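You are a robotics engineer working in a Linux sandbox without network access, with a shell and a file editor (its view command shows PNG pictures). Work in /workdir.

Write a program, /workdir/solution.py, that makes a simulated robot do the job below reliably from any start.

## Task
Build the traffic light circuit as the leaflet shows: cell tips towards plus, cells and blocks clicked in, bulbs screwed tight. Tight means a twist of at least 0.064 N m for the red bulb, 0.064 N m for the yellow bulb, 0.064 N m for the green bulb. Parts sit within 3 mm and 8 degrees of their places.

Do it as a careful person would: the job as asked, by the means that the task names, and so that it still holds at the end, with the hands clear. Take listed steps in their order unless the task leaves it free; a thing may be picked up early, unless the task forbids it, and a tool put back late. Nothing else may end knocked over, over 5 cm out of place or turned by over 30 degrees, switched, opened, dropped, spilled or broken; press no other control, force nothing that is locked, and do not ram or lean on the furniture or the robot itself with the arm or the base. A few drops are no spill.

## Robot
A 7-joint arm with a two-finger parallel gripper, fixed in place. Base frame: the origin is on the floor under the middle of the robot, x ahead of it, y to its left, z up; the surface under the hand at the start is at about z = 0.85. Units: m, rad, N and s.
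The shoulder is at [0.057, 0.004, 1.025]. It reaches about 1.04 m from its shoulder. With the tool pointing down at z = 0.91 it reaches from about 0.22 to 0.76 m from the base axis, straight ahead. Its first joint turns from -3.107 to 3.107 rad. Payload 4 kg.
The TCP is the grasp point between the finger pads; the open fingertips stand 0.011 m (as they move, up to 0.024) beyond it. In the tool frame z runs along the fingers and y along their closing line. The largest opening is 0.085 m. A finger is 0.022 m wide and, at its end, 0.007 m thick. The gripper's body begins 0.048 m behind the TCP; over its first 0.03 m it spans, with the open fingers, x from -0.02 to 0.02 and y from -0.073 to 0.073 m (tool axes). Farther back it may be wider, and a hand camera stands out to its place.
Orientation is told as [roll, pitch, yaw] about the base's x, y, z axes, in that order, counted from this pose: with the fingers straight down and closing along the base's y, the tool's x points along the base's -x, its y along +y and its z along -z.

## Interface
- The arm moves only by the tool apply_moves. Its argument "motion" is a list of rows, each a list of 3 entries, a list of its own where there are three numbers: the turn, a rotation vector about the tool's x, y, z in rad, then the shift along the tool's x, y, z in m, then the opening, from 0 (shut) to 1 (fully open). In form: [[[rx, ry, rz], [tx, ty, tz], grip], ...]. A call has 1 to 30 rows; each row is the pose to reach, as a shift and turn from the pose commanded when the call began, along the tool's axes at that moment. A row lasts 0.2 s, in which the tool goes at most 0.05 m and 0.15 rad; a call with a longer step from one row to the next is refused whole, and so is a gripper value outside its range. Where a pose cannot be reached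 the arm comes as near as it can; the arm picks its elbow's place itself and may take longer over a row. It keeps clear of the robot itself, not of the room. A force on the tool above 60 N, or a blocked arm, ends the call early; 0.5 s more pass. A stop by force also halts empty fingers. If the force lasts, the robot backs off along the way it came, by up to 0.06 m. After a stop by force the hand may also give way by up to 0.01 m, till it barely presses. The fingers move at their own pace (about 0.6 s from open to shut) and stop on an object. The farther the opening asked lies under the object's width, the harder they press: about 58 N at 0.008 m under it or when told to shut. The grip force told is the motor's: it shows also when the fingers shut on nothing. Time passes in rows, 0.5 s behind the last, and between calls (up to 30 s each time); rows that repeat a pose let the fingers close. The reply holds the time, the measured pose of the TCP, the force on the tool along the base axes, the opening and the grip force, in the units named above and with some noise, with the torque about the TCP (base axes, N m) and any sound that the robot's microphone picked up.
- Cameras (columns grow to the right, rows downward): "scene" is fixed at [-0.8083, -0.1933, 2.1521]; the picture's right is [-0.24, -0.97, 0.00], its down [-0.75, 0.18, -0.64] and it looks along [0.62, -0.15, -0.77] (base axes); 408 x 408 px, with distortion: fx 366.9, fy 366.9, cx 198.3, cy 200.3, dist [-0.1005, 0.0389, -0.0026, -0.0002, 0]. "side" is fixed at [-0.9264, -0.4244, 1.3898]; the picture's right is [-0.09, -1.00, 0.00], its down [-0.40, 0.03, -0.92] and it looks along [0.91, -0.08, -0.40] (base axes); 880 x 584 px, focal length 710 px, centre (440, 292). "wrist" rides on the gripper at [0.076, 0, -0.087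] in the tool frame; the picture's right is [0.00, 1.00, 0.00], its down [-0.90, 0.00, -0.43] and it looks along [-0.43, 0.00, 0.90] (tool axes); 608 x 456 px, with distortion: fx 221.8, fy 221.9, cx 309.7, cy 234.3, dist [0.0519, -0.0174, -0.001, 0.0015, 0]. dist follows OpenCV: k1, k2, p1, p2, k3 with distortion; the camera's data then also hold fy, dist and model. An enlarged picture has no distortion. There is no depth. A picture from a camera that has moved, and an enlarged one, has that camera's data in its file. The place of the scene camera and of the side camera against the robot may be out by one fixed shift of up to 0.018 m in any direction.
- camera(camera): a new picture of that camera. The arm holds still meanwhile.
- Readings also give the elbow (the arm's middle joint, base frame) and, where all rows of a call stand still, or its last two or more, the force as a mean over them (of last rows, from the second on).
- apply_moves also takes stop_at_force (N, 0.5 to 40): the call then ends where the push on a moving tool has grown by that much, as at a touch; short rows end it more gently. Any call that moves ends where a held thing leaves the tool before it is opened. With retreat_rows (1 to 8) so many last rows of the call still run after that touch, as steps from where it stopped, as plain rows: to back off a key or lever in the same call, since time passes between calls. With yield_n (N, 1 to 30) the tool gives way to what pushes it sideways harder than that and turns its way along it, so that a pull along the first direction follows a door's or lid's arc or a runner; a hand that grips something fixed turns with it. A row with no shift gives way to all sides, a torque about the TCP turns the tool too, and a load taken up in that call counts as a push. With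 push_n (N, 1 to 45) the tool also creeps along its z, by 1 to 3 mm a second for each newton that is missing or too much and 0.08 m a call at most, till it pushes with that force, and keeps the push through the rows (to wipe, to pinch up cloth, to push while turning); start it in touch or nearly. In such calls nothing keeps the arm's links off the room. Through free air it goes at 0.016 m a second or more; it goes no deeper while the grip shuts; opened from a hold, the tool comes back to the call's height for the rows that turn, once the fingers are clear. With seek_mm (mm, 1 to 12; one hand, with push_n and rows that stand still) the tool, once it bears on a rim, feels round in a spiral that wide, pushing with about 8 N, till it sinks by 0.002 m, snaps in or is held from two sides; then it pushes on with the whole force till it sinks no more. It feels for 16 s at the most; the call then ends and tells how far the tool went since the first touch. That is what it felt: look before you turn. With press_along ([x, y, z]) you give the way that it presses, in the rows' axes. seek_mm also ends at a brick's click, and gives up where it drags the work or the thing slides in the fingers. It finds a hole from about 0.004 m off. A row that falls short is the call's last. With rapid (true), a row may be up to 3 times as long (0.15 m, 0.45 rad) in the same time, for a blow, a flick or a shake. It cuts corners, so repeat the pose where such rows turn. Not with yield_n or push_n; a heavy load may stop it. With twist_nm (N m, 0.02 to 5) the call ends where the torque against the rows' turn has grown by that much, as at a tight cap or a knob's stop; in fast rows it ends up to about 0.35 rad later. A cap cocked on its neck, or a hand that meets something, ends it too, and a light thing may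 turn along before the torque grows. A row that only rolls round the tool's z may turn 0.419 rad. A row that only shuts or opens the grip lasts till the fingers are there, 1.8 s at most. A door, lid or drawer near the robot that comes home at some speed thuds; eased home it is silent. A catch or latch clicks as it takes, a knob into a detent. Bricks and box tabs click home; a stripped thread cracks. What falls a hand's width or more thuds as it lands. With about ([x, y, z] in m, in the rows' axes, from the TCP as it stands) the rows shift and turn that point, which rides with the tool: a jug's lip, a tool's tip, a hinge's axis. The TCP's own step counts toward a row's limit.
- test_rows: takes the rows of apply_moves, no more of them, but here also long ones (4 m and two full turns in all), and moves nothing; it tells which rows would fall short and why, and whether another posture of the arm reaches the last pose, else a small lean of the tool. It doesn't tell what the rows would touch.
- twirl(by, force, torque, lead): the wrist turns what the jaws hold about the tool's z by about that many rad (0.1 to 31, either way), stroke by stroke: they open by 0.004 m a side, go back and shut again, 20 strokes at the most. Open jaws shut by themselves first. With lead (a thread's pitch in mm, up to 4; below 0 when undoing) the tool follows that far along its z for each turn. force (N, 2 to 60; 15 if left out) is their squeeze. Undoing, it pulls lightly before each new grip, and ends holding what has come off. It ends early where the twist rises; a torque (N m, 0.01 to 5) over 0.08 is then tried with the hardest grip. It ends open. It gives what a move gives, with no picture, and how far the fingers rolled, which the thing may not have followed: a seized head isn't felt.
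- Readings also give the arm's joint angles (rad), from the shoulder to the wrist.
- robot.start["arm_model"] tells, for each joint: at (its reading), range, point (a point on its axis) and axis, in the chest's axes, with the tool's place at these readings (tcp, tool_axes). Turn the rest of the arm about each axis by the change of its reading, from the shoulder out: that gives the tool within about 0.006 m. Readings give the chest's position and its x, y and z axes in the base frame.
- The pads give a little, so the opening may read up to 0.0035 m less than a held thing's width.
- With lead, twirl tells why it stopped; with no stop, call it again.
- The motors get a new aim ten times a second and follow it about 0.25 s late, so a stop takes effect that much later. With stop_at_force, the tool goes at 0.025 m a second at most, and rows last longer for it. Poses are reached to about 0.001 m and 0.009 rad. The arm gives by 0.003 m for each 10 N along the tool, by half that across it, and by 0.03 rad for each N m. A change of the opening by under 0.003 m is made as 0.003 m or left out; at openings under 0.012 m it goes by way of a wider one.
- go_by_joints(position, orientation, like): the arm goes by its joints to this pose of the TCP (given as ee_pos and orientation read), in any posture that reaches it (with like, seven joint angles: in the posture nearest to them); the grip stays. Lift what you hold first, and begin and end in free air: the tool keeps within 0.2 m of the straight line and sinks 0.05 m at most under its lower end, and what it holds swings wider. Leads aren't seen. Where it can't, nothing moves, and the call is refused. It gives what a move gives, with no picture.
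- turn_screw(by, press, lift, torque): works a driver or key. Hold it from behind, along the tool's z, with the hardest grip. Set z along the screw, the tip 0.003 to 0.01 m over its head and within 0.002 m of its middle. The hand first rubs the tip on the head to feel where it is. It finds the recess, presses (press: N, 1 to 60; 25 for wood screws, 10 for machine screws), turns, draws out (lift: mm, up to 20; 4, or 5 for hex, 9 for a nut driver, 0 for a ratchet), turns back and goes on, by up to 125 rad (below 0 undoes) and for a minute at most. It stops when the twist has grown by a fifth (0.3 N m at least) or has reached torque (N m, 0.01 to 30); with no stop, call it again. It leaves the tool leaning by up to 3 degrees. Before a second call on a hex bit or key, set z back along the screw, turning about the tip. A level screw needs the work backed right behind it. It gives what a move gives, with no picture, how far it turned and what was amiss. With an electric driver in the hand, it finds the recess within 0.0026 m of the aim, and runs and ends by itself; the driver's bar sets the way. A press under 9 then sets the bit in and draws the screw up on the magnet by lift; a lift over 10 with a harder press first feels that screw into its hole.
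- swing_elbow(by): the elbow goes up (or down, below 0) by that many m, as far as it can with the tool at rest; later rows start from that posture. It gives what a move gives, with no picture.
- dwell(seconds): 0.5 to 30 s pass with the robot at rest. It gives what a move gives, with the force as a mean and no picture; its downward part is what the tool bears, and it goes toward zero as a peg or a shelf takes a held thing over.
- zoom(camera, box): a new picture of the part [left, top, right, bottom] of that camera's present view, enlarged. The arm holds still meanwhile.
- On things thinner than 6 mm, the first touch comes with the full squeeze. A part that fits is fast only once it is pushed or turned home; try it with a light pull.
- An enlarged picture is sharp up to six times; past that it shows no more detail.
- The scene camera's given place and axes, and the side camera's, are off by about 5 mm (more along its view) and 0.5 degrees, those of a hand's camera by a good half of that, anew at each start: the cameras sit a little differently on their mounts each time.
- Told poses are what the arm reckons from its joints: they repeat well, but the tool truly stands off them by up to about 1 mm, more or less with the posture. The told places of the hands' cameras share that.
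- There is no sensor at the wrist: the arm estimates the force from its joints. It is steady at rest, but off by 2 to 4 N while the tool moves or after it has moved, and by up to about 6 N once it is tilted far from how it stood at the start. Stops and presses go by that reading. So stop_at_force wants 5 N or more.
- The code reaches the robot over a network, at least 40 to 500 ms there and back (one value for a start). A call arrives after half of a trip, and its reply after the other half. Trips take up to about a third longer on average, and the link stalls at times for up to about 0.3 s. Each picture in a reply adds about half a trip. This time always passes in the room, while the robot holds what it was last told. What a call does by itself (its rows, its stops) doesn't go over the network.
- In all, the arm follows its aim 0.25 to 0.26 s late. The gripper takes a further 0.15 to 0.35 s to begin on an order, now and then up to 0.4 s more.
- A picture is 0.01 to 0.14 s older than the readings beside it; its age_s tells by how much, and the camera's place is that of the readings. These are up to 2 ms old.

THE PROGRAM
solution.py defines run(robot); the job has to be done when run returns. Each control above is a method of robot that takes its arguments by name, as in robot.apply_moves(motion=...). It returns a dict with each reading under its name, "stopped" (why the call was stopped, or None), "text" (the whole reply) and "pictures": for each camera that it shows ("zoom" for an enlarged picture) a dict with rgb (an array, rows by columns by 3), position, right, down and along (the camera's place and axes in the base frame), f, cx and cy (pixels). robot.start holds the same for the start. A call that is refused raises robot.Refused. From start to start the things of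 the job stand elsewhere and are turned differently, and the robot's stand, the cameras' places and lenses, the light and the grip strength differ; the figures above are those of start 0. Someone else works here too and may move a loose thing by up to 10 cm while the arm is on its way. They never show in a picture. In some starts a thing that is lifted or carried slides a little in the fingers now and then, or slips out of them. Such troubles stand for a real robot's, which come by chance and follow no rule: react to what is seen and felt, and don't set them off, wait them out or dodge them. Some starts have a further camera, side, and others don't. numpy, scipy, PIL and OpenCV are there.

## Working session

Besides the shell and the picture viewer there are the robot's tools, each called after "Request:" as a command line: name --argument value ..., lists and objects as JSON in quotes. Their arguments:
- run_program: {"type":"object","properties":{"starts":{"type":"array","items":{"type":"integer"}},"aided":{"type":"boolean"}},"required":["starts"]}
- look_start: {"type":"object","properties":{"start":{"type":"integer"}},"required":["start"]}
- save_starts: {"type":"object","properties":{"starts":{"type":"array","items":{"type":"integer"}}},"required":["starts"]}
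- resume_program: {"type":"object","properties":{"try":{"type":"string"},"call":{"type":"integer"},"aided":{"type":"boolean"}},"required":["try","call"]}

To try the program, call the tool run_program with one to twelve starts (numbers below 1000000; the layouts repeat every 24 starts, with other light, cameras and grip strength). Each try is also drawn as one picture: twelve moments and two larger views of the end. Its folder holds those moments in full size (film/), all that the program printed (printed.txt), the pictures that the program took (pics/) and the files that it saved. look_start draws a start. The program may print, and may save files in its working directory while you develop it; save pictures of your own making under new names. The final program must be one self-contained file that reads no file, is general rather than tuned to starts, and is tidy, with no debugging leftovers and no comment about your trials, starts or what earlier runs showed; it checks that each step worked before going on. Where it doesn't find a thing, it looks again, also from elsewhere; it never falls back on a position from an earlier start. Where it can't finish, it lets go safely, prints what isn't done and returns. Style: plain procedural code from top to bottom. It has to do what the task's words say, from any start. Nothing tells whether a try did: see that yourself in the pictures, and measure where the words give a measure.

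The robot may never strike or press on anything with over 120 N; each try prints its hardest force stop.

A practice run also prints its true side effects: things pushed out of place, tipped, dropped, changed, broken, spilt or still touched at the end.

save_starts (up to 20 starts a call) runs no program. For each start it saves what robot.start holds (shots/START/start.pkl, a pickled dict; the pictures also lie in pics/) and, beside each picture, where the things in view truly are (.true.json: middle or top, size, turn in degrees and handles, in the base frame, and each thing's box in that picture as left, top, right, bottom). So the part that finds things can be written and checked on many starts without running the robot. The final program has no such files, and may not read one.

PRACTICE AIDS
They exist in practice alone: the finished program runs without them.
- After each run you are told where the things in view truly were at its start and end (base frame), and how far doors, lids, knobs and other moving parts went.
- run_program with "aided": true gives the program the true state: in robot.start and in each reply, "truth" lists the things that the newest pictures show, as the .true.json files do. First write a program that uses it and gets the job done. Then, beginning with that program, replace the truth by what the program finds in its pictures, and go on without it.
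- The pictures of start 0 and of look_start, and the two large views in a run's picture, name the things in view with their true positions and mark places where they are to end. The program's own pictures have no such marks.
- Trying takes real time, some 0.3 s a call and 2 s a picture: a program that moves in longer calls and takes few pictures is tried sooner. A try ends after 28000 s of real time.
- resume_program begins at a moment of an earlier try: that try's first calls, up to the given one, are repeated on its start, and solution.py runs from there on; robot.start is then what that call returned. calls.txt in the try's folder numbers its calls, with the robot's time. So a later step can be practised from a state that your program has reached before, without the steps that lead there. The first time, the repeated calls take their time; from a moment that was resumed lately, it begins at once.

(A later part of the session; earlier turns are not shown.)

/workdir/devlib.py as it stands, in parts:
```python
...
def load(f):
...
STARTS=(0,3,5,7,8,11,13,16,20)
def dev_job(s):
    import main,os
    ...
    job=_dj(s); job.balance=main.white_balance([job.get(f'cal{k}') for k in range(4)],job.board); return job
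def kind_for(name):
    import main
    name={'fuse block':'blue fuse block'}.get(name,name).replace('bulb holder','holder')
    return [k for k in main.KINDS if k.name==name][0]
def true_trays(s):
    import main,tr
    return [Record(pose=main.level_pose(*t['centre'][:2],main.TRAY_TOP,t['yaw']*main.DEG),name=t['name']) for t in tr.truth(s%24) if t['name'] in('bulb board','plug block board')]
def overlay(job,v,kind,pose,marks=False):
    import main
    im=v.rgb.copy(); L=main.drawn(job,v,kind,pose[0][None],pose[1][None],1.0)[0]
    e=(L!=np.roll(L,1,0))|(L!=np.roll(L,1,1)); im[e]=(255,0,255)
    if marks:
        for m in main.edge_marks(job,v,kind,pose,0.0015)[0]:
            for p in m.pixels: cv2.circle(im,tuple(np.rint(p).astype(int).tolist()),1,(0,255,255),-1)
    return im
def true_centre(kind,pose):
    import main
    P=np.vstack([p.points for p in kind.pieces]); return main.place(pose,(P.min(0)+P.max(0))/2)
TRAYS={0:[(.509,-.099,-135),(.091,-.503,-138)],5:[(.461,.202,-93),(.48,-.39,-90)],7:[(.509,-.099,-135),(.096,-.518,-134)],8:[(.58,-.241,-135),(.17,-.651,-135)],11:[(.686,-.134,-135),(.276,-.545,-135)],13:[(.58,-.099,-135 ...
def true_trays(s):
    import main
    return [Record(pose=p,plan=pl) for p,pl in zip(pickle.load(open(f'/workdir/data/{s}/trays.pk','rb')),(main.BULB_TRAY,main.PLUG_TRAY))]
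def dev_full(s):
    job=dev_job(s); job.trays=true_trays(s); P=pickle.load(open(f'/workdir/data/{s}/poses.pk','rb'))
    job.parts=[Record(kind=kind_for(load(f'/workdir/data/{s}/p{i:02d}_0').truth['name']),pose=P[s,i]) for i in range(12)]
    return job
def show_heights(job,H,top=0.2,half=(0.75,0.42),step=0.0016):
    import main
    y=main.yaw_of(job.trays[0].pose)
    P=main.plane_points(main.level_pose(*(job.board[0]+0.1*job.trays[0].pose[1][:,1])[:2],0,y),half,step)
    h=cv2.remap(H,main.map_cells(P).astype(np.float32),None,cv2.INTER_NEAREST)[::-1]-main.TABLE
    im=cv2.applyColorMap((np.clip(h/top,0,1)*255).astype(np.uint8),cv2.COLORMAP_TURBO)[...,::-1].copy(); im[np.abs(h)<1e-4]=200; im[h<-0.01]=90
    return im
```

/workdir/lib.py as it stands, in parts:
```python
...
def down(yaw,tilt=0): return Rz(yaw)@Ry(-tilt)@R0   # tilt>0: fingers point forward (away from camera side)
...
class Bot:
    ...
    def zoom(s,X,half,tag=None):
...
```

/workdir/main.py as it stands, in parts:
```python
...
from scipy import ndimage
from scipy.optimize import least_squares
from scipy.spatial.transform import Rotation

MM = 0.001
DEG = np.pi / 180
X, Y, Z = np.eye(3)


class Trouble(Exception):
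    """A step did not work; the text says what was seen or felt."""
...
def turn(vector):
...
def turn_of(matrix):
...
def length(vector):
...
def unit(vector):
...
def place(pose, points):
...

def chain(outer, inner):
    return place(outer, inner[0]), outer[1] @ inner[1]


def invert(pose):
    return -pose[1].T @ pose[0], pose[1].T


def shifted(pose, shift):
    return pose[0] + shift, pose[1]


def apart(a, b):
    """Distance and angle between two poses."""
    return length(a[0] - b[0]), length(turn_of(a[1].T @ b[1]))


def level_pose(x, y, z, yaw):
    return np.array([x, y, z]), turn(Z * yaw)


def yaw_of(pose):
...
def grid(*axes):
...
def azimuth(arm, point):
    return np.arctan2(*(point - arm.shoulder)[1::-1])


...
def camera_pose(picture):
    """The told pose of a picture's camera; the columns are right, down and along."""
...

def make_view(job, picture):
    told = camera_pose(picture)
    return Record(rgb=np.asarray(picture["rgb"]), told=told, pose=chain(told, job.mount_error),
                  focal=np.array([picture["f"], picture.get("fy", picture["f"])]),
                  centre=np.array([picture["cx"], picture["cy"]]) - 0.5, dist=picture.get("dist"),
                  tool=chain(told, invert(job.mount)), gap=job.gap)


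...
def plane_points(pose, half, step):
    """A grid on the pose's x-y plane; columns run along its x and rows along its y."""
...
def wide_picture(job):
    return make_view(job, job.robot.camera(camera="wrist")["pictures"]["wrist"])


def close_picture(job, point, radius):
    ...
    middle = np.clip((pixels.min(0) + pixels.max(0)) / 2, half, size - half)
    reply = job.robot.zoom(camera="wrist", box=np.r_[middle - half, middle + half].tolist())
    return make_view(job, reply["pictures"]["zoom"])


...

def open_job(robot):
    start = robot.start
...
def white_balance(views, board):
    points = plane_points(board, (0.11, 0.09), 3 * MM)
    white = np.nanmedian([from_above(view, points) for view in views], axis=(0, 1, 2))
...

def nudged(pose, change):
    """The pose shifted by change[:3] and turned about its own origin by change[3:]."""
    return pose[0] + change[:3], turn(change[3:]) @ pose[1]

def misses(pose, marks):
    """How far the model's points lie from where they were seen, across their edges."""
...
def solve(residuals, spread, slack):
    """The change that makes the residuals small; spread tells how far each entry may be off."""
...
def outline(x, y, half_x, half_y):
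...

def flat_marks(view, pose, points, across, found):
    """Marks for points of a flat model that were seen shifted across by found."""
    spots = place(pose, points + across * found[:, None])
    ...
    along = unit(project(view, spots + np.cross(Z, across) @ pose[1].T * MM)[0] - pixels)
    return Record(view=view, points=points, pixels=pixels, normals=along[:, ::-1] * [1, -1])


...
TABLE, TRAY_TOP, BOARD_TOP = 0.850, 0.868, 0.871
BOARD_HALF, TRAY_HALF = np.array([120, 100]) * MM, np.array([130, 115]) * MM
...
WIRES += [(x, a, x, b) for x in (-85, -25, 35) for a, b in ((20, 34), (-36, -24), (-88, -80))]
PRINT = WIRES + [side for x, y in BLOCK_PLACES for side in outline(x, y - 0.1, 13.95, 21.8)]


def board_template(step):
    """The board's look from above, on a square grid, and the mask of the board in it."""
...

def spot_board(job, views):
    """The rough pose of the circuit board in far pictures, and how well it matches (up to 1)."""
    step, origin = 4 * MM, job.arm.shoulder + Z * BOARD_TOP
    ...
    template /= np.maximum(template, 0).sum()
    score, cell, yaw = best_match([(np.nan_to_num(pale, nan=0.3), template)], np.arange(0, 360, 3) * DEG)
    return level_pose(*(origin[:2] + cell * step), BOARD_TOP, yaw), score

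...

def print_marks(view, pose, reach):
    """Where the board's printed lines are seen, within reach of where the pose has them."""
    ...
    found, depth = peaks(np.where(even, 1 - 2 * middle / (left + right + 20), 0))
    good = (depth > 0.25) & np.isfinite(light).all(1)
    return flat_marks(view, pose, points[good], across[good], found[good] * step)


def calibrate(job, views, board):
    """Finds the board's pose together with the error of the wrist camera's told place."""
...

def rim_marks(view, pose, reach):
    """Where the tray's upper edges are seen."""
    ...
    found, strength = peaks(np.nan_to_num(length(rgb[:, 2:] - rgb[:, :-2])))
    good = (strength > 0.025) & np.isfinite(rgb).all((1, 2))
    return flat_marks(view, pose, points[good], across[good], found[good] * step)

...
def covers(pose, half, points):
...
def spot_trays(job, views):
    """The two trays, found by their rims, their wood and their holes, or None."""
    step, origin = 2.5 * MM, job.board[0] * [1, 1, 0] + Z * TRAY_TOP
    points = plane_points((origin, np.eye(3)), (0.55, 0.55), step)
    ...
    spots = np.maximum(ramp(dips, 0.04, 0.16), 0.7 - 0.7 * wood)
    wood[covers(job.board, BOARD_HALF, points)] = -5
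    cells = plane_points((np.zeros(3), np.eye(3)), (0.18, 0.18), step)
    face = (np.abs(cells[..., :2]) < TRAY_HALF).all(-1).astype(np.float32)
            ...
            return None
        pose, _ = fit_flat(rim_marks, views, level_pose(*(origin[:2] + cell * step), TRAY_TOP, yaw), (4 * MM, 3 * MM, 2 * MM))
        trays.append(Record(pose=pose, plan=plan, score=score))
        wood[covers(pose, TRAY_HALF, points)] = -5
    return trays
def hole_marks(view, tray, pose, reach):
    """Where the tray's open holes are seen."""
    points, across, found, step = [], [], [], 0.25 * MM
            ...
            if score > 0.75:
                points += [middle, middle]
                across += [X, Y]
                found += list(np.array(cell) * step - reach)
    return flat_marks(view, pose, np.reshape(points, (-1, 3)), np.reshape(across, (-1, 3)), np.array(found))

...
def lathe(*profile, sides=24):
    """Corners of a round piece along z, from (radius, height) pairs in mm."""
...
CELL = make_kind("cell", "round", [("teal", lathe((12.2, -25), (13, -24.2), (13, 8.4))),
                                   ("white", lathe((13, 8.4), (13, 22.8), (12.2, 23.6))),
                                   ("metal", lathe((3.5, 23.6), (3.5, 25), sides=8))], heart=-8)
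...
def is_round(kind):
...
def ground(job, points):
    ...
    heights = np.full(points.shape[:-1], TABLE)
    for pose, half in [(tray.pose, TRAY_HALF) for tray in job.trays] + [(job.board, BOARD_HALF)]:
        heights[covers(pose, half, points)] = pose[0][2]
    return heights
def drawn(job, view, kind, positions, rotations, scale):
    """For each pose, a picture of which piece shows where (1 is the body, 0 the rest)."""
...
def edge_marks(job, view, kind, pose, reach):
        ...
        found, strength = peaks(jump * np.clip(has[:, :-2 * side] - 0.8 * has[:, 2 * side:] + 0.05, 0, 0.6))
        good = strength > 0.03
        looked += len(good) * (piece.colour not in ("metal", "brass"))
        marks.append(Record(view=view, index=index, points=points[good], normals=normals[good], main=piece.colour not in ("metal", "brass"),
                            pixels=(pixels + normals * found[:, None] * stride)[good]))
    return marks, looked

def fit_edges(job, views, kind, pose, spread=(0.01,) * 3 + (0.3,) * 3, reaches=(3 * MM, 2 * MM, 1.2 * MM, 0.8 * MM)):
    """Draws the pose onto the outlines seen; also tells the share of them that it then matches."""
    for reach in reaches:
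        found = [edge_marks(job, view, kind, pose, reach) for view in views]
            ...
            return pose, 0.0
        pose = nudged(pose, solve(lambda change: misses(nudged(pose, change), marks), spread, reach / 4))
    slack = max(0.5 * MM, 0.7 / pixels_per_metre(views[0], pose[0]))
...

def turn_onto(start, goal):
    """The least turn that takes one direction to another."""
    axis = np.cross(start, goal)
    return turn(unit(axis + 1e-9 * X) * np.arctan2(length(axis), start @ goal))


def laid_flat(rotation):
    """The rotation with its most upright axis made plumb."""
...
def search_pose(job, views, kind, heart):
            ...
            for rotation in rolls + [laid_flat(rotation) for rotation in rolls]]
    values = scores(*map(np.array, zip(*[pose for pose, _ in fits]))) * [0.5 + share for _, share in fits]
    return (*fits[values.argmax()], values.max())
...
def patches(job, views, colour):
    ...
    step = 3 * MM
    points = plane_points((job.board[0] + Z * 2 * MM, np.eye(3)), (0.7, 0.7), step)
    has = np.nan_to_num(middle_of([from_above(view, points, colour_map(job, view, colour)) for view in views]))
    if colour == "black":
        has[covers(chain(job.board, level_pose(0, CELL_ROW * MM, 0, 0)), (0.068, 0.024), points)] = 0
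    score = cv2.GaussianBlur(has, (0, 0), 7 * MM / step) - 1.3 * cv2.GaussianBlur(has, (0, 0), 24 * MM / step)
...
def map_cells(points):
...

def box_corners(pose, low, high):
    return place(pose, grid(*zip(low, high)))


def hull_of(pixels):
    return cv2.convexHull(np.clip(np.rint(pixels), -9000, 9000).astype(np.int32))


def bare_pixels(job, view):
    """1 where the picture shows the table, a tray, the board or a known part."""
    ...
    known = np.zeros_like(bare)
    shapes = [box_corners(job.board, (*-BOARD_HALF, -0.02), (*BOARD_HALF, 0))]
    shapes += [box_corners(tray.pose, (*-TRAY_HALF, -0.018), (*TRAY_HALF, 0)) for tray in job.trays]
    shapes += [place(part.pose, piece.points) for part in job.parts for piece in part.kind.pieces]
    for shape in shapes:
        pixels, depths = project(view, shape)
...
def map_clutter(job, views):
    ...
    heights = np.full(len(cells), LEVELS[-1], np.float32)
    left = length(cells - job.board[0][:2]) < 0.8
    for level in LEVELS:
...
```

View /workdir/pics/m.png

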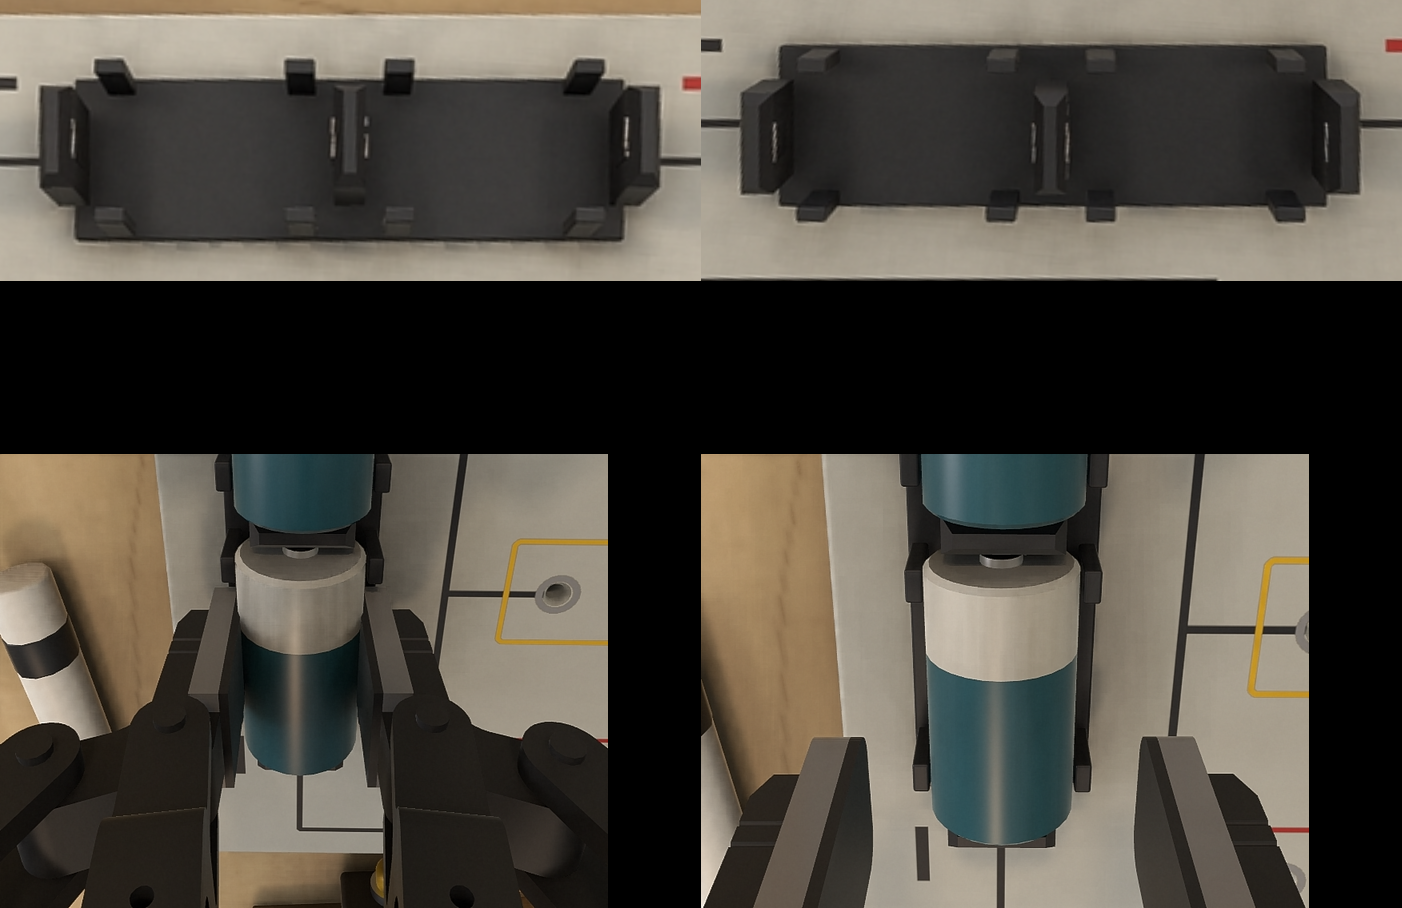

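```bash
cd /workdir && cp -r src src_v1
python3 - <<'E'
import re
p='/workdir/src/10_base.py'; s=open(p).read()
s=s.replace("from scipy.optimize import least_squares\n","")
s=s.replace('''def chain(outer, inner):
    return place(outer, inner[0]), outer[1] @ inner[1]


def invert(pose):
    return -pose[1].T @ pose[0], pose[1].T
''','''def chain(outer, inner):
    return outer[0] + (outer[1] @ inner[0][..., None])[..., 0], outer[1] @ inner[1]


def invert(pose):
    return -pose[1].T @ pose[0], pose[1].T


def stack(poses):
    return tuple(map(np.array, zip(*poses)))


def select(poses, index):
    return poses[0][index], poses[1][index]
''')
s=s.replace('''def level_pose(''','''def turn_onto(start, goal):
    """The least turn that takes one direction to another."""
    axis = np.cross(start, goal)
    return turn(unit(axis + 1e-9 * X) * np.arctan2(length(axis), start @ goal))


def level_pose(''')
s=s.replace('''X, Y, Z = np.eye(3)
''','''X, Y, Z = np.eye(3)
ORIGIN = np.zeros(3), np.eye(3)
''')
s=s.rstrip()+'''


def box_corners(pose, low, high):
    return place(pose, grid(*zip(low, high)))


'''
open(p,'w').write(s)
p='/workdir/src/50_parts.py'; s=open(p).read()
s=re.sub(r'def turn_onto.*?\n\n\n','',s,flags=re.S,count=1)
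s=s.replace("scores(*map(np.array, zip(*[pose for pose, _ in fits])))","scores(*stack([pose for pose, _ in fits]))")
s=s.replace('''    for pose, half in [(tray.pose, TRAY_HALF) for tray in job.trays] + [(job.board, BOARD_HALF)]:
        heights[covers(pose, half, points)] = pose[0][2]''','''    for base in (*job.trays, job.board):
        heights[covers(base.pose, base.half, points)] = base.pose[0][2]''')
s=s.replace("job.board[0] + Z * 2","job.board.pose[0] + Z * 2").replace("chain(job.board, level","chain(job.board.pose, level")
s=s.replace('''def fit_edges(job, views, kind, pose, spread=(0.01,) * 3 + (0.3,) * 3, reaches=(3 * MM, 2 * MM, 1.2 * MM, 0.8 * MM)):
    """Draws the pose onto the outlines seen; also tells the share of them that it then matches."""
    for reach in reaches:''','''def fit_edges(job, views, kind, pose, spread=(0.01,) * 3 + (0.3,) * 3, axes=ORIGIN[1]):
    """Draws the pose onto the outlines seen; also tells the share of them that it then matches."""
    for reach in (3 * MM, 2 * MM, 1.2 * MM, 0.8 * MM):''')
s=s.replace("pose = nudged(pose, solve(lambda change: misses(nudged(pose, change), marks), spread, reach / 4))","pose = nudged(pose, solve(lambda change: misses(nudged(pose, change, axes), marks), spread, reach / 4), axes)")
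s=s.replace("Record(view=view, index=index, points=points[good], normals=normals[good], main=piece.colour not in (\"metal\", \"brass\"),\n                            pixels=","Record(view=view, points=points[good], normals=normals[good], main=main,\n                            pixels=")
s=s.replace('''        good = strength > 0.03
        looked += len(good) * (piece.colour not in ("metal", "brass"))''','''        good, main = strength > 0.03, piece.colour not in ("metal", "brass")
        looked += len(good) * main''')
open(p,'w').write(s)
p='/workdir/src/60_room.py'; s=open(p).read()
s=re.sub(r'def box_corners.*?\n\n\n','',s,flags=re.S,count=1)
s=s.replace('''    shapes = [box_corners(job.board, (*-BOARD_HALF, -0.02), (*BOARD_HALF, 0))]
    shapes += [box_corners(tray.pose, (*-TRAY_HALF, -0.018), (*TRAY_HALF, 0)) for tray in job.trays]
    shapes += [place(part.pose, piece.points) for part in job.parts for piece in part.kind.pieces]
    for shape in shapes:''','''    for shape in job.surveyed:''')
s=s.replace("job.board[0][:2]","job.board.pose[0][:2]")
s=s.replace('''def bare_pixels(''','''def shapes_of(kind, pose):
    return [place(pose, piece.points) for piece in kind.pieces]


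def known_shapes(job, without=None):
    """The board, the trays and the parts that lie about, as convex shapes."""
    shapes = [box_corners(base.pose, *box) for base in (job.board, *job.trays) for box in base.boxes]
    for part in job.parts:
        if part.pose is not None and part is not without:
            shapes += shapes_of(part.kind, part.pose)
    return shapes


def bare_pixels(''')
open(p,'w').write(s)
p='/workdir/src/40_boards.py'; s=open(p).read()
s=s.replace('''def nudged(pose, change):
    """The pose shifted by change[:3] and turned about its own origin by change[3:]."""
    return pose[0] + change[:3], turn(change[3:]) @ pose[1]''','''def nudged(pose, change, axes=ORIGIN[1]):
    """The pose shifted by change[:3] and turned about its own origin by change[3:], along these axes."""
    return pose[0] + axes @ change[:3], turn(axes @ change[3:]) @ pose[1]''')
s=s.replace('''def flat_marks(view, pose, points, across, found):
    """Marks for points of a flat model that were seen shifted across by found."""''','''def flat_marks(view, pose, points, across, found, looked):
    """Marks for points of a flat model that were seen shifted across by found, of so many looked for."""''')
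s=s.replace("normals=along[:, ::-1] * [1, -1])\n",'''normals=along[:, ::-1] * [1, -1], looked=looked)


def fit_flat(base, views, reaches):
    """Slides and turns the board or a tray onto its marks; also tells how many match, and of how many."""
    pose = base.pose
    for reach in reaches:
        marks = [marker(view, base, pose, reach) for view in views for marker in base.markers]
        spread = reach, reach, 0, 0, 0, 10 * reach
        pose = nudged(pose, solve(lambda change: misses(nudged(pose, change), marks), spread, reach / 4))
    return pose, (np.abs(misses(pose, marks)) < 0.6 * MM).sum(), sum(mark.looked for mark in marks)
''')
s=s.replace('''outline(x, y - 0.1, 13.95, 21.8)]
''','''outline(x, y - 0.1, 13.95, 21.8)]
CRADLE = [((-58, 51, 0), (58, 85, 3))] + [((x - 3, 57, 0), (x + 3, 79, 22)) for x in (-57.5, 0, 57.5)]
CRADLE += [((x - 3, y - 2, 0), (x + 3, y + 2, 20)) for x in (-47, -10, 10, 47) for y in (52.5, 83.5)]
''')
s=s.replace('''def spot_board(job, views):
    """The rough pose of the circuit board in far pictures, and how well it matches (up to 1)."""''','''def spot_board(job, views, yaws):
    """The circuit board at its rough pose in far pictures, with a score for the match."""''')
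s=s.replace('''np.arange(0, 360, 3) * DEG)
    return level_pose(*(origin[:2] + cell * step), BOARD_TOP, yaw), score''','''yaws)
    boxes = [((*-BOARD_HALF, -0.02), (*BOARD_HALF, 0)), *np.array(CRADLE) * MM]
    return Record(pose=level_pose(*(origin[:2] + cell * step), BOARD_TOP, yaw), half=BOARD_HALF, boxes=boxes,
                  markers=[print_marks], name="circuit board", score=score)''')
s=s.replace('''def print_marks(view, pose, reach):''','''def print_marks(view, board, pose, reach):''')
s=s.replace('''    good = (depth > 0.25) & np.isfinite(light).all(1)
    return flat_marks(view, pose, points[good], across[good], found[good] * step)''','''    shown = np.isfinite(light).all(1)
    good = shown & (depth > 0.25)
    return flat_marks(view, pose, points[good], across[good], found[good] * step, shown.sum())''')
s=s[:s.index('def calibrate')]+'''def calibrate(job, views):
    """Finds the board's pose together with the error of the wrist camera's told place; tells the share matched."""
    board = job.board
    for reach in (8 * MM, 5 * MM, 3 * MM, 2 * MM):
        marks = [print_marks(view, board, board.pose, reach) for view in views]
        before = job.mount_error

        def residuals(change):
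            job.mount_error = nudged(before, change[6:])
            for view in views:
                view.pose = chain(view.told, job.mount_error)
            return misses(nudged(board.pose, change[:6]), marks)

        change = solve(residuals, [0.01, 0.01, 0, 0, 0, 0.05] + [0.004] * 3 + [0.01] * 3, reach / 6)
        left = residuals(change)
        board.pose = nudged(board.pose, change[:6])
    return (np.abs(left) < 0.6 * MM).sum() / max(sum(mark.looked for mark in marks), 200)


'''
open(p,'w').write(s)
p='/workdir/src/45_trays.py'; s=open(p).read()
s=re.sub(r'def fit_flat.*?\n\n\n','',s,flags=re.S,count=1)
s=s.replace("def rim_marks(view, pose, reach):","def rim_marks(view, tray, pose, reach):")
s=s.replace('''    good = (strength > 0.025) & np.isfinite(rgb).all((1, 2))
    return flat_marks(view, pose, points[good], across[good], found[good] * step)''','''    shown = np.isfinite(rgb).all((1, 2))
    good = shown & (strength > 0.025)
    return flat_marks(view, pose, points[good], across[good], found[good] * step, shown.sum())''')
s=s.replace("job.board[0] * [1","job.board.pose[0] * [1").replace("covers(job.board, BOARD_HALF","covers(job.board.pose, BOARD_HALF")
s=s.replace('''        pose, _ = fit_flat(rim_marks, views, level_pose(*(origin[:2] + cell * step), TRAY_TOP, yaw), (4 * MM, 3 * MM, 2 * MM))
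        trays.append(Record(pose=pose, plan=plan, score=score))
        wood[covers(pose, TRAY_HALF, points)] = -5''','''        boxes = [((*-TRAY_HALF, -0.018), (*TRAY_HALF, 0))] + [(nub - 3 * MM, nub + (3 * MM, 3 * MM, 6 * MM)) for nub in plan.nubs]
        tray = Record(pose=level_pose(*(origin[:2] + cell * step), TRAY_TOP, yaw), half=TRAY_HALF, boxes=boxes,
                      markers=[rim_marks, hole_marks], name="tray", plan=plan)
        tray.pose = fit_flat(tray, views, (4 * MM, 3 * MM, 2 * MM))[0]
        trays.append(tray)
        wood[covers(tray.pose, TRAY_HALF, points)] = -5''')
s=s.replace("plane_points((np.zeros(3), np.eye(3)),","plane_points(ORIGIN,")
s=s.replace('''    """Where the tray's open holes are seen."""''','''    """Where the tray's open holes are seen; each counts as many marks."""''')
s=s.replace('''                points += [middle, middle]
                across += [X, Y]
                found += list(np.array(cell) * step - reach)
    return flat_marks(view, pose, np.reshape(points, (-1, 3)), np.reshape(across, (-1, 3)), np.array(found))''','''                points += [middle, middle] * 10
                across += [X, Y] * 10
                found += list((np.array(cell) - (len(patch) - len(disc)) / 2) * step) * 10
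    return flat_marks(view, pose, np.reshape(points, (-1, 3)), np.reshape(across, (-1, 3)), np.array(found), len(found))''')
open(p,'w').write(s.rstrip()+'\n\n\n')
p='/workdir/src/35_colours.py'; s=open(p).read()
s=s.replace("plane_points(board, (0.11","plane_points(board.pose, (0.11")
open(p,'w').write(s)
p='/workdir/src/30_pictures.py'; s=open(p).read()
s=s.replace('''def make_view(job, picture):
    told = camera_pose(picture)
    return Record(''','''def make_view(job, reply, camera):
    """A picture with its camera; the camera's told pose also gives the tool's pose more finely."""
    picture = keep(job, reply)["pictures"][camera]
    told = camera_pose(picture)
    job.mounts.append(chain(invert(job.tool), told))
    positions, rotations = stack(job.mounts)
    job.mount = positions.mean(0), Rotation.from_matrix(rotations).mean().as_matrix()
    job.tool = chain(told, invert(job.mount))
    return Record(''')
s=s.replace('''dist=picture.get("dist"),
                  tool=chain(told, invert(job.mount)), gap=job.gap)''','''dist=picture.get("dist"), tool=job.tool)''')
s=s.replace('''    return make_view(job, job.robot.camera(camera="wrist")["pictures"]["wrist"])
''','''    return make_view(job, job.robot.camera(camera="wrist"), "wrist")


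def enlarged_picture(job, box):
    return make_view(job, job.robot.zoom(camera="wrist", box=[float(side) for side in box]), "zoom")
''')
s=s.replace('''    reply = job.robot.zoom(camera="wrist", box=np.r_[middle - half, middle + half].tolist())
    return make_view(job, reply["pictures"]["zoom"])''','''    return enlarged_picture(job, np.r_[middle - half, middle + half])''')
s=s[:s.index('def open_job')]
open(p,'w').write(s)
E
cat > src/20_arm.py <<'E'
# ---------------------------------------------------------------- arm

DOWN = np.diag([-1.0, 1.0, -1.0])
FULL_GAP = 0.085


def read_arm(start):
    """Foot of the first axis, height of the shoulder, lengths of upper arm, forearm and hand, joint limits."""
    model = start["arm_model"]
    points = place((np.array(start["chest position"]), np.array(start["chest axes"]).T), [*model["point"], model["tcp"]])
    return Record(foot=points[0] * [1, 1, 0], height=points[1][2], links=length(np.diff(points[1::2], axis=0)),
                  limits=np.array(model["range"]))


def polar(arm, point):
    """Angle and radius of a point round the arm's first axis."""
    offset = point - arm.foot
    return np.arctan2(offset[..., 1], offset[..., 0]), length(offset[..., :2])


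def joint_axes(joints):
    """The tool's rotation at these joint angles."""
    rotation = np.eye(3)
    for axis, angle in zip((Z, Y, -Z, Y, -Z, Y, -Z), joints):
        rotation = rotation @ turn(axis * angle)
    return rotation @ turn(Z * np.pi)


def posture(arm, pose):
    """Joint angles with the elbow up for one pose or many, and by how much they keep off limits and dead points."""
    upper, fore, hand = arm.links
    wrist = pose[0] - hand * pose[1][..., 2]
    swing, radius = polar(arm, wrist)
    rise = wrist[..., 2] - arm.height
    elbow = np.arccos(np.clip((radius ** 2 + rise ** 2 - upper ** 2 - fore ** 2) / (2 * upper * fore), -1, 1))
    pitch = np.arctan2(radius, rise) - np.arctan2(fore * np.sin(elbow), upper + fore * np.cos(elbow))
    rest = turn(Y * -(pitch + elbow)[..., None]) @ turn(Z * -swing[..., None]) @ pose[1]
    bend = np.arccos(np.clip(rest[..., 2, 2], -1, 1))
    joints = np.stack([swing, pitch, 0 * swing, elbow, -np.arctan2(rest[..., 1, 2], rest[..., 0, 2]), bend,
                       np.arctan2(rest[..., 2, 1], rest[..., 2, 0])], -1)
    spare = np.minimum(joints - arm.limits[:, 0], arm.limits[:, 1] - joints)
    return joints, np.min([spare.min(-1), elbow - 0.15, bend - 0.2, spare[..., 6] - 0.15, 3 * radius - 0.25], axis=0) - 0.1


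def within_reach(arm, pose):
    """The pose, drawn in level towards the arm as far as it takes to reach it."""
    wrist = pose[0] - arm.links[2] * pose[1][:, 2] - arm.foot
    most = np.sqrt(max((0.993 * arm.links[:2].sum()) ** 2 - (wrist[2] - arm.height) ** 2, 0.01))
    return shifted(pose, -unit(wrist * [1, 1, 0]) * max(length(wrist[:2]) - most, 0))


def keep(job, reply):
    """Takes over the readings of a reply."""
    job.reply = reply
    job.tool = np.array(reply["ee_pos"]), Rotation.from_euler("xyz", reply["orientation"]).as_matrix() @ DOWN
    job.gap = reply["finger_gap"]
    job.sounds += str(reply.get("heard", ""))
    return reply


def follow(job, poses, **options):
    """Runs through the poses, a row each; False if the move was stopped."""
    origin = job.tool
    for first in range(0, len(poses), 30):
        some = poses[first:first + 30]
        steps = [chain(invert(origin), pose) for pose in some]
        rows = [[turn_of(step[1]).tolist(), step[0].tolist(), job.opening / FULL_GAP] for step in steps]
        if keep(job, job.robot.apply_moves(motion=rows, **options))["stopped"]:
            return False
        origin = some[-1]
    return True


def between(a, b, stride=0.04, swing=0.13):
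    """Poses on the straight way from a (left out) to b."""
    distance, angle = apart(a, b)
    count = int(max(distance / stride, angle / swing)) + 1
    spin = turn_of(a[1].T @ b[1])
    return [(a[0] + (b[0] - a[0]) * k, a[1] @ turn(spin * k)) for k in np.arange(1, count + 1) / count]


def move(job, pose, stride=0.04, **options):
    return follow(job, between(job.tool, pose, stride), **options)


def set_opening(job, opening):
    job.opening = float(np.clip(opening, 0.0, FULL_GAP))
    follow(job, [job.tool])


def go_by_joints(job, pose):
    angles = Rotation.from_matrix(pose[1] @ DOWN).as_euler("xyz")
    keep(job, job.robot.go_by_joints(position=pose[0].tolist(), orientation=angles.tolist(),
                                     like=posture(job.arm, pose)[0].tolist()))


def swing_path(job, start, goal):
    """Poses from start round the arm's first axis to goal, turned the way that the joints allow."""
    ends = []
    for pose, joints in ((start, np.array(job.reply["joint angles"])), (goal, posture(job.arm, goal)[0])):
        ends.append([*polar(job.arm, pose[0]), pose[0][2], *turn_of(joint_axes(joints).T @ pose[1]), *joints])
    fine = []
    for angle, radius, height, *turns in np.linspace(*ends, 61):
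        position = job.arm.foot + [radius * np.cos(angle), radius * np.sin(angle), height]
        fine.append(within_reach(job.arm, (position, joint_axes(turns[3:]) @ turn(turns[:3]))))
    path, last = [], start
    for pose, after in zip(fine[1:], fine[2:] + [None]):
        if after is None or max(np.array(apart(last, after)) / (0.04, 0.13)) > 1:
            path += between(last, pose)
            last = pose
    return path


E
sed -i 's/arm\.shoulder/arm.foot/g' src/*.py
cat > src/65_space.py <<'E'
# ---------------------------------------------------------------- room for the hand

MARGINS = -2, 0, 2, 4, 7
MARGIN_PRICES = np.array([np.inf, 10, 4, 1.2, 0.3, 0])
HOVER = 45 * MM


def chart_room(job, without=None):
    """Height maps of all things but one part, with cells of half the size, each widened by one of MARGINS (cells)."""
    if job.clutter is None:
        job.clutter = map_clutter(job, job.far_views)
    heights = cv2.resize(job.clutter, None, fx=2, fy=2, interpolation=cv2.INTER_NEAREST)
    known = np.zeros_like(heights)
    for shape in sorted(known_shapes(job, without), key=lambda shape: shape[:, 2].max()):
        cv2.fillConvexPoly(known, hull_of(2 * map_cells(shape) + 0.5), shape[:, 2].max())
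    heights = np.maximum(heights, known)
    job.room = [(cv2.dilate if margin > 0 else cv2.erode)(heights, cv2.getStructuringElement(
        cv2.MORPH_ELLIPSE, (2 * abs(margin) + 1,) * 2)) for margin in MARGINS]


def margins_kept(job, poses, points, headroom):
    """For each pose, how many of the widened maps the points stay above."""
    kept, size = np.full(len(poses[0]), len(MARGINS)), len(job.room[0])
    for first in range(0, len(kept), 500):
        positions, rotations = (part.astype(np.float32) for part in select(poses, slice(first, first + 500)))
        spots = rotations @ points.T.astype(np.float32) + positions[..., None]
        columns, rows = np.clip((spots[:, :2] + MAP_HALF) * (2 / CELL_SIZE) + 1, 0, size - 1).astype(np.int32).swapaxes(0, 1)
        cells, heights, owners = (rows * size + columns).ravel(), spots[:, 2].ravel() - headroom, None
        for level in reversed(range(len(MARGINS))):
            low = np.flatnonzero(heights < job.room[level].ravel()[cells])
            cells, heights, owners = cells[low], heights[low], low // len(points) if owners is None else owners[low]
            kept[first + owners] = level
    return kept


def fingertip(gap):
    """How far the fingertips stand beyond the TCP."""
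    return np.sqrt(0.057 ** 2 - (gap / 2 - 0.0055) ** 2) - 0.033


def skin(low, high, step):
    points = grid(*[np.linspace(a, b, int(np.ceil((b - a) / step)) + 1) for a, b in zip(low, high)])
    return points[((points == low) | (points == high)).any(1)] * MM


def hand_points(gap):
    """Points on the fingers, the gripper, its camera and the wrist, in the tool frame."""
    tip, y = fingertip(gap) / MM, gap / 2 / MM
    finger = np.vstack([skin((-11, y, tip - 27), (11, y + 7, tip), 5.5), skin((-7, y + 7, tip - 39), (7, y + 13, tip - 7), 8),
                        skin((-18, y + 2, tip - 57), (18, y + 31, tip - 39), 18), skin((-21, 40, -95), (21, 70, -62), 21),
                        skin((-21, y + 20, -62), (21, y + 42, -42), 22)])
    camera = skin((-3, -15, -3), (28, 15, 28), 11) @ turn(Y * 25 * DEG) + np.array([75, 0, -115]) * MM
    body = lathe(*[(41, z) for z in range(-98, -140, -18)], *[(50, z) for z in range(-150, -361, -30)], sides=12)
    return np.vstack([finger, finger * [1, -1, 1], camera, body, skin((-23, -44, -98), (23, 44, -45), 22),
                      skin((-56, -15, -123), (-30, 15, -80), 15), skin((35, -49, -168), (75, 49, -132), 20)])


def way_out(pose):
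    """The most upright direction in which the open fingers slide off a part."""
    closing = pose[1][..., 1]
    return unit(Z - closing[..., 2:] * closing)


def hand_prices(job, tools, gap):
    """How awkward each tool pose is, for its tilt, the arm's reach and the room round it; inf if impossible."""
    low_side, skew, plumb = tools[1][:, 2].T
    spare = np.minimum(*[posture(job.arm, shifted(tools, way_out(tools) * rise))[1] for rise in (0, HOVER)])
    prices = np.where(spare > 0, 2 * np.maximum(0.25 - spare, 0), np.inf)
    prices += (np.arccos(np.clip(-plumb, -1, 1)) / (60 * DEG)) ** 2 * np.where(low_side < 0, 1.8, 1) + 6 * skew ** 2
    kept = np.full(len(prices), len(MARGINS))
    for rise in (0, HOVER / 3, HOVER):
        tried = np.isfinite(prices) & (kept > 0) & ((rise == 0) | (np.abs(skew) > 0.06))
        poses = select(shifted(tools, way_out(tools) * rise), tried)
        kept[tried] = np.minimum(kept[tried], margins_kept(job, poses, hand_points(gap), 1.4 * MM))
    return prices + MARGIN_PRICES[kept]


def travel(job, goal):
    """Goes up, over and down to the goal, no higher than the things on the way ask for."""
    points = hand_points(job.gap)
    if job.held:
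        points = np.vstack([points, *shapes_of(job.held.kind, job.hold)])
    for level in np.r_[np.arange(max(job.tool[0][2], goal[0][2]), 1.27, 0.02), 1.27]:
        start, end = (within_reach(job.arm, shifted(pose, Z * (level - pose[0][2]))) for pose in (job.tool, goal))
        path = swing_path(job, start, end)
        fine = [pose for a, b in zip([start] + path, path) for pose in between(a, b, 0.01, 0.05)]
        if job.room is None or margins_kept(job, stack(fine), points, 15 * MM).min() == len(MARGINS):
            break
    up = between(job.tool, start) + [start] if apart(job.tool, start)[0] > 2 * MM else []
    if not follow(job, (up or [start]) + path):
        raise Trouble(f"the arm was stopped on its way: {job.reply['stopped']}")
    if np.abs(job.reply["joint angles"] - posture(job.arm, end)[0]).max() > 0.5 or apart(job.tool, end)[0] > 0.015:
        move(job, within_reach(job.arm, shifted(job.tool, Z * max(1.2 - job.tool[0][2], 0))))
        go_by_joints(job, within_reach(job.arm, shifted(end, Z * max(1.2 - level, 0))))
    if apart(job.tool, goal)[0] > 3 * MM and not move(job, goal, 0.025):
        raise Trouble(f"the arm was stopped on its way down: {job.reply['stopped']}")


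E
cat > src/70_plan.py <<'E'
# ---------------------------------------------------------------- choosing grips and places

SPARE_GAP = 8 * MM
LYING = np.column_stack([Y, Z, X])


def grips_of(kind):
    """Ways to hold a part: the tool's poses in its frame, the width held and a price for a poor hold."""
    ways = {"cell": [(X, 26, 0, (10, 7, 4), (-8, -3, 0, 3, 8), 0), (Z, 50, 0, (10, 7, 4), (0,), 1)],
            "bulb": [(X, 26.6, 0, (6, 3.5), (-3, 0, 3), 0), (Z, 45, -6.6, (8, 5), (0,), 2.5)]
            }.get(kind.family, [(X, 24, 0, (7, 4, 1), (-6, 0, 6), 0), (Y, 40, 0, (7, 4, 1), (-6, 0, 6), 0.1)])
    grips = []
    for closing, width, middle, depths, shifts, price in ways:
        alongs = [X] if closing is Z else turn(closing * np.arange(0, 181, 7.5)[:, None] * DEG) @ -Z
        for along, side, depth, shift in product(alongs, (-1, 1), depths, shifts):
            axes = np.column_stack([np.cross(side * closing, along), side * closing, along])
            position = closing * middle * MM + axes @ [shift * MM, 0, depth * MM - fingertip(width * MM)]
            grips.append((position, axes, width * MM, price + 0.06 * (depths[0] - depth) + 0.03 * abs(shift)))
    positions, rotations, widths, prices = stack(grips)
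    return Record(poses=(positions, rotations), widths=widths, prices=prices)


def rolled_towards(pose, direction):
    """A round part's pose, rolled about its axis to have its x nearest to the direction."""
    x, y, _ = direction @ pose[1]
    return pose[0], pose[1] @ turn(Z * np.arctan2(y, x))


def grip_prices(job, kind, pose, grips, most_tilt, most_skew):
    """For each grip, the lowest price of having the hand on a part at this pose, and the tool's pose for it."""
    count = 36 if is_round(kind) else 2
    twins = pose[1] @ turn(Z * np.arange(count)[:, None] * 2 * np.pi / count)
    tools = chain((pose[0], twins[:, None]), grips.poses)
    upright = (-tools[1][..., 2, 2] > np.cos(most_tilt)) & (np.abs(tools[1][..., 2, 1]) < np.sin(most_skew))
    prices = np.full(upright.shape, np.inf)
    for width in np.unique(grips.widths):
        tried = upright & (grips.widths == width)
        if tried.any():
            prices[tried] = hand_prices(job, select(tools, tried), width + SPARE_GAP)
    return prices.min(0), select(tools, (prices.argmin(0), np.arange(len(grips.widths))))


def pose_of(spot):
    return chain(spot.base.pose, spot.slot)


def holes_for(job, kind):
    """Spots in the trays where a part of this kind stands upright."""
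    if kind is CELL:
        return []
    bulb = kind.family == "bulb"
    return [Record(base=tray, slot=shifted((hole, np.eye(3)), Z * (16 if bulb else 10) * MM), use="stand", price=1.0)
            for tray in job.trays for hole in (tray.plan.bulbs if bulb else tray.plan.blocks)]


def beds_for(job, part):
    """Spots on the most open stretches of the trays where the part can be laid down."""
    rests = [(13.2, LYING, 1.2)] if is_round(part.kind) else [(12, turn(Y * np.pi / 2), 1.2), (20, turn(X * np.pi / 2), 2)]
    others = [other.pose[0] for other in job.parts if other is not part and other.pose is not None]
    spots = []
    for tray in job.trays:
        things = [place(invert(tray.pose), point) for point in others] + [*tray.plan.bulbs, *tray.plan.nubs, Z]
        points = grid([-70, 0, 70], [-55, 0, 55], [0]) * MM
        room = np.minimum(length(points[:, None] - things).min(1), 0.08) - 0.1 * length(points)
        room -= 0.1 * np.abs(polar(job.arm, place(tray.pose, points))[1] - 0.5)
        for point, (height, rest, price), yaw in product(points[np.argsort(-room)[:2]], rests, range(0, 360, 45)):
            spots.append(Record(base=tray, slot=(point + Z * height * MM, turn(Z * yaw * DEG) @ rest), use="lay", price=price))
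    return spots


def is_free(job, kind, spot):
    """Whether nothing lies on a tray where the part would go."""
    reach = np.vstack(shapes_of(kind, (np.zeros(3), pose_of(spot)[1])))[::4] * [1, 1, 0]
    points = np.vstack([reach * share for share in (0.3, 0.7, 1.0)]) + Z * (TRAY_TOP - pose_of(spot)[0][2])
    return margins_kept(job, stack([(pose_of(spot)[0], np.eye(3))]), points, -2 * MM)[0] > 3


def spot_prices(job, part, spot, grips):
    """As grip_prices, for putting the part at a spot; into the board it goes only with the hand near upright."""
    prices, tools = grip_prices(job, part.kind, pose_of(spot), grips, (26 if spot.use == "fit" else 68) * DEG, 8 * DEG)
    return prices + (spot.use == "fit") * 24 * (1 + tools[1][:, 2, 2]), tools


def rate_spots(job, part, grips):
    """The spots where the part may go next, each with the price of the way from there on, and each grip's best."""
    spots = [Record(base=job.board, slot=part.slot, use="fit", price=0.0)]
    spots += [spot for spot in holes_for(job, part.kind) + beds_for(job, part) if is_free(job, part.kind, spot)]
    table = np.array([spot_prices(job, part, spot, grips)[0] for spot in spots])
    fees = np.array([spot.price + 0.5 * length(pose_of(spot)[0] - part.pose[0]) for spot in spots])
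    values = np.r_[0, np.full(len(spots) - 1, np.inf)]
    for _ in range(3):
        values[1:] = (fees + (table + grips.prices + (table + values[:, None]).min(0)).min(1))[1:]
    for spot, value in zip(spots, values):
        spot.value = value
    return spots, table + values[:, None]


def choose_grip(job, part):
    """The best way to take the part: the tool's pose, the width held, the spots rated and the one in mind."""
    kind, grips = part.kind, grips_of(part.kind)
    spots, onward = rate_spots(job, part, grips)
    pose = rolled_towards(part.pose, np.cross(Z, part.pose[1][:, 2])) if is_round(kind) else part.pose
    slants = [np.zeros(3)] + [axis * angle * DEG for axis, angle in product(np.eye(3), (-24, -12, 12, 24))]
    best = Record(price=np.inf)
    for slant in slants:
        prices, tools = grip_prices(job, kind, (pose[0], pose[1] @ turn(slant)), grips, 68 * DEG, 32 * DEG)
        prices += grips.prices + onward.min(0) + 9 * length(slant)
        k = prices.argmin()
        if prices[k] < best.price:
            best = Record(price=prices[k], tool=select(tools, k), width=grips.widths[k], spots=spots,
                          spot=spots[onward[:, k].argmin()])
    if best.price == np.inf:
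        raise Trouble("there is no room for the hand to take it")
    return best


def choose_spot(job, part, spots):
    """The best spot for the part as it sits in the hand, with its slot turned the way that it is to go in."""
    grip = Record(poses=stack([invert(job.hold)]), widths=np.array([job.gap]))
    offers = [spot_prices(job, part, spot, grip) for spot in spots]
    totals = [prices[0] + spot.value for spot, (prices, _) in zip(spots, offers)]
    k = np.argmin(totals)
    if totals[k] == np.inf:
        raise Trouble("there is no room to put it down as it sits in the hand")
    slot = chain(invert(spots[k].base.pose), chain(select(offers[k][1], 0), job.hold))
    return Record(base=spots[k].base, slot=slot, use=spots[k].use)


E
cat > devlib.py.new <<'E'
E
python3 - <<'E'
s=open('/workdir/devlib.py').read()
s=s[:s.index('def dev_job')]+'''def kind_for(name):
    import main
    name={'fuse block':'blue fuse block'}.get(name,name).replace('bulb holder','holder')
    return [k for k in main.KINDS if k.name==name][0]
def overlay(job,v,kind,pose,marks=False):
    import main
    im=v.rgb.copy(); L=main.drawn(job,v,kind,pose[0][None],pose[1][None],1.0)[0]
    e=(L!=np.roll(L,1,0))|(L!=np.roll(L,1,1)); im[e]=(255,0,255)
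    if marks:
        for m in main.edge_marks(job,v,kind,pose,0.0015)[0]:
            for p in m.pixels: cv2.circle(im,tuple(np.rint(p).astype(int).tolist()),1,(0,255,255),-1)
    return im
PAL=dict(red=(255,0,0),yellow=(255,230,0),green=(0,220,0),teal=(0,200,220),blue=(30,30,255),black=(130,0,160),white=(255,255,255),wood=(110,80,50))
def paint(c): return np.clip(sum(c[k][...,None]*np.array(p) for k,p in PAL.items()),0,255).astype(np.uint8)
def true_centre(kind,pose):
    import main
    P=np.vstack([p.points for p in kind.pieces]); return main.place(pose,(P.min(0)+P.max(0))/2)
def dev_full(s):
    "offline job from the collector data"
    import main as m
    st=pickle.load(open(f'/workdir/shots/{s}/start.pkl','rb'))
    job=Record(arm=m.read_arm(st),held=None)
    bp,job.mount_error=pickle.load(open(f'/workdir/data/{s}/calib.pk','rb'))
    job.board=Record(pose=m.level_pose(*bp[0][:2],m.BOARD_TOP,m.yaw_of(bp)),half=m.BOARD_HALF,boxes=[((*-m.BOARD_HALF,-.02),(*m.BOARD_HALF,0)),*np.array(m.CRADLE)*m.MM],markers=[m.print_marks])
    def get(tag):
        v=load(f'/workdir/data/{s}/{tag}'); v.pose=m.chain(v.told,job.mount_error); return v
    job.get=get
    job.balance=m.white_balance([get(f'cal{k}') for k in range(4)],job.board)
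    job.trays=[Record(pose=p,plan=pl,half=m.TRAY_HALF,markers=[m.rim_marks,m.hole_marks],boxes=[((*-m.TRAY_HALF,-.018),(*m.TRAY_HALF,0))]+[(n-.003,n+(.003,.003,.006)) for n in pl.nubs]) for p,pl in zip(pickle.load(open(f'/workdir/data/{s}/trays.pk','rb')),(m.BULB_TRAY,m.PLUG_TRAY))]
    P=pickle.load(open(f'/workdir/data/{s}/poses.pk','rb'))
    job.found=[Record(kind=kind_for(load(f'/workdir/data/{s}/p{i:02d}_0').truth['name']),pose=P[s,i]) for i in range(12)]
    job.clutter=np.load(f'/workdir/data/{s}/H.npy')
    return job
def show_heights(job,H,top=0.2,half=(0.75,0.42),step=0.0016):
    import main
    y=main.yaw_of(job.trays[0].pose); k=H.shape[0]/920
    P=main.plane_points(main.level_pose(*(job.board.pose[0]+0.1*job.trays[0].pose[1][:,1])[:2],0,y),half,step)
    h=cv2.remap(H,(k*main.map_cells(P)).astype(np.float32),None,cv2.INTER_NEAREST)[::-1]-main.TABLE
    im=cv2.applyColorMap((np.clip(h/top,0,1)*255).astype(np.uint8),cv2.COLORMAP_TURBO)[...,::-1].copy(); im[np.abs(h)<1e-4]=200; im[h<-0.01]=90
    return im
'''
open('/workdir/devlib.py','w').write(s)
E
rm devlib.py.new; python3 build.py && python3 - <<'E'
from devlib import *
from main import *
import tr,lib
st=pickle.load(open('shots/7/start.pkl','rb')); arm=read_arm(st); print(arm.links,arm.foot,arm.height)
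A=lib.Arm(st); rng=np.random.default_rng(0)
for i in range(4):
    q=np.array([rng.uniform(-1,1),rng.uniform(0,1),0,rng.uniform(.5,2),rng.uniform(-1,1),rng.uniform(.5,1.8),rng.uniform(-2.5,2.5)])
    p,R,_,_=A.fk(q); j,sp=posture(arm,(p,R)); print((j-q).round(3),sp.round(2),np.abs(joint_axes(q)-R).max().round(4))
print({t['centre'][2] for s in range(24) for t in tr.truth(s) if t['name']=='circuit board'},{t['centre'][2] for s in range(24) for t in tr.truth(s) if t['name']=='bulb board'}, len(hand_points(.03)))
c=hand_points(.03); c=c[(c[:,0]>.055)&(c[:,2]>-.125)]; print(c.min(0),c.max(0),c[c[:,0].argmax()],c[c[:,2].argmax()])
E
```

```text
[0.42073009 0.31439411 0.30950008] [ 6.0e-02 -1.2e-05  0.0e+00] 1.0248
[ 0.003 -0.     0.    -0.001  0.002 -0.002 -0.003] 0.31 0.0006
[ 0.002  0.     0.     0.001 -0.001  0.001 -0.002] 0.32 0.0008
[ 0.004 -0.     0.    -0.001 -0.    -0.002 -0.004] 0.32 0.0007
[ 0.003 -0.    -0.    -0.     0.002 -0.002 -0.003] 0.29 0.0007
{0.871} {0.862} 668
[ 0.06044777 -0.015      -0.11898678] [ 0.10164447  0.015      -0.07779007] [ 0.10164447 -0.015      -0.10588561] [ 0.08854331 -0.015      -0.07779007]
```

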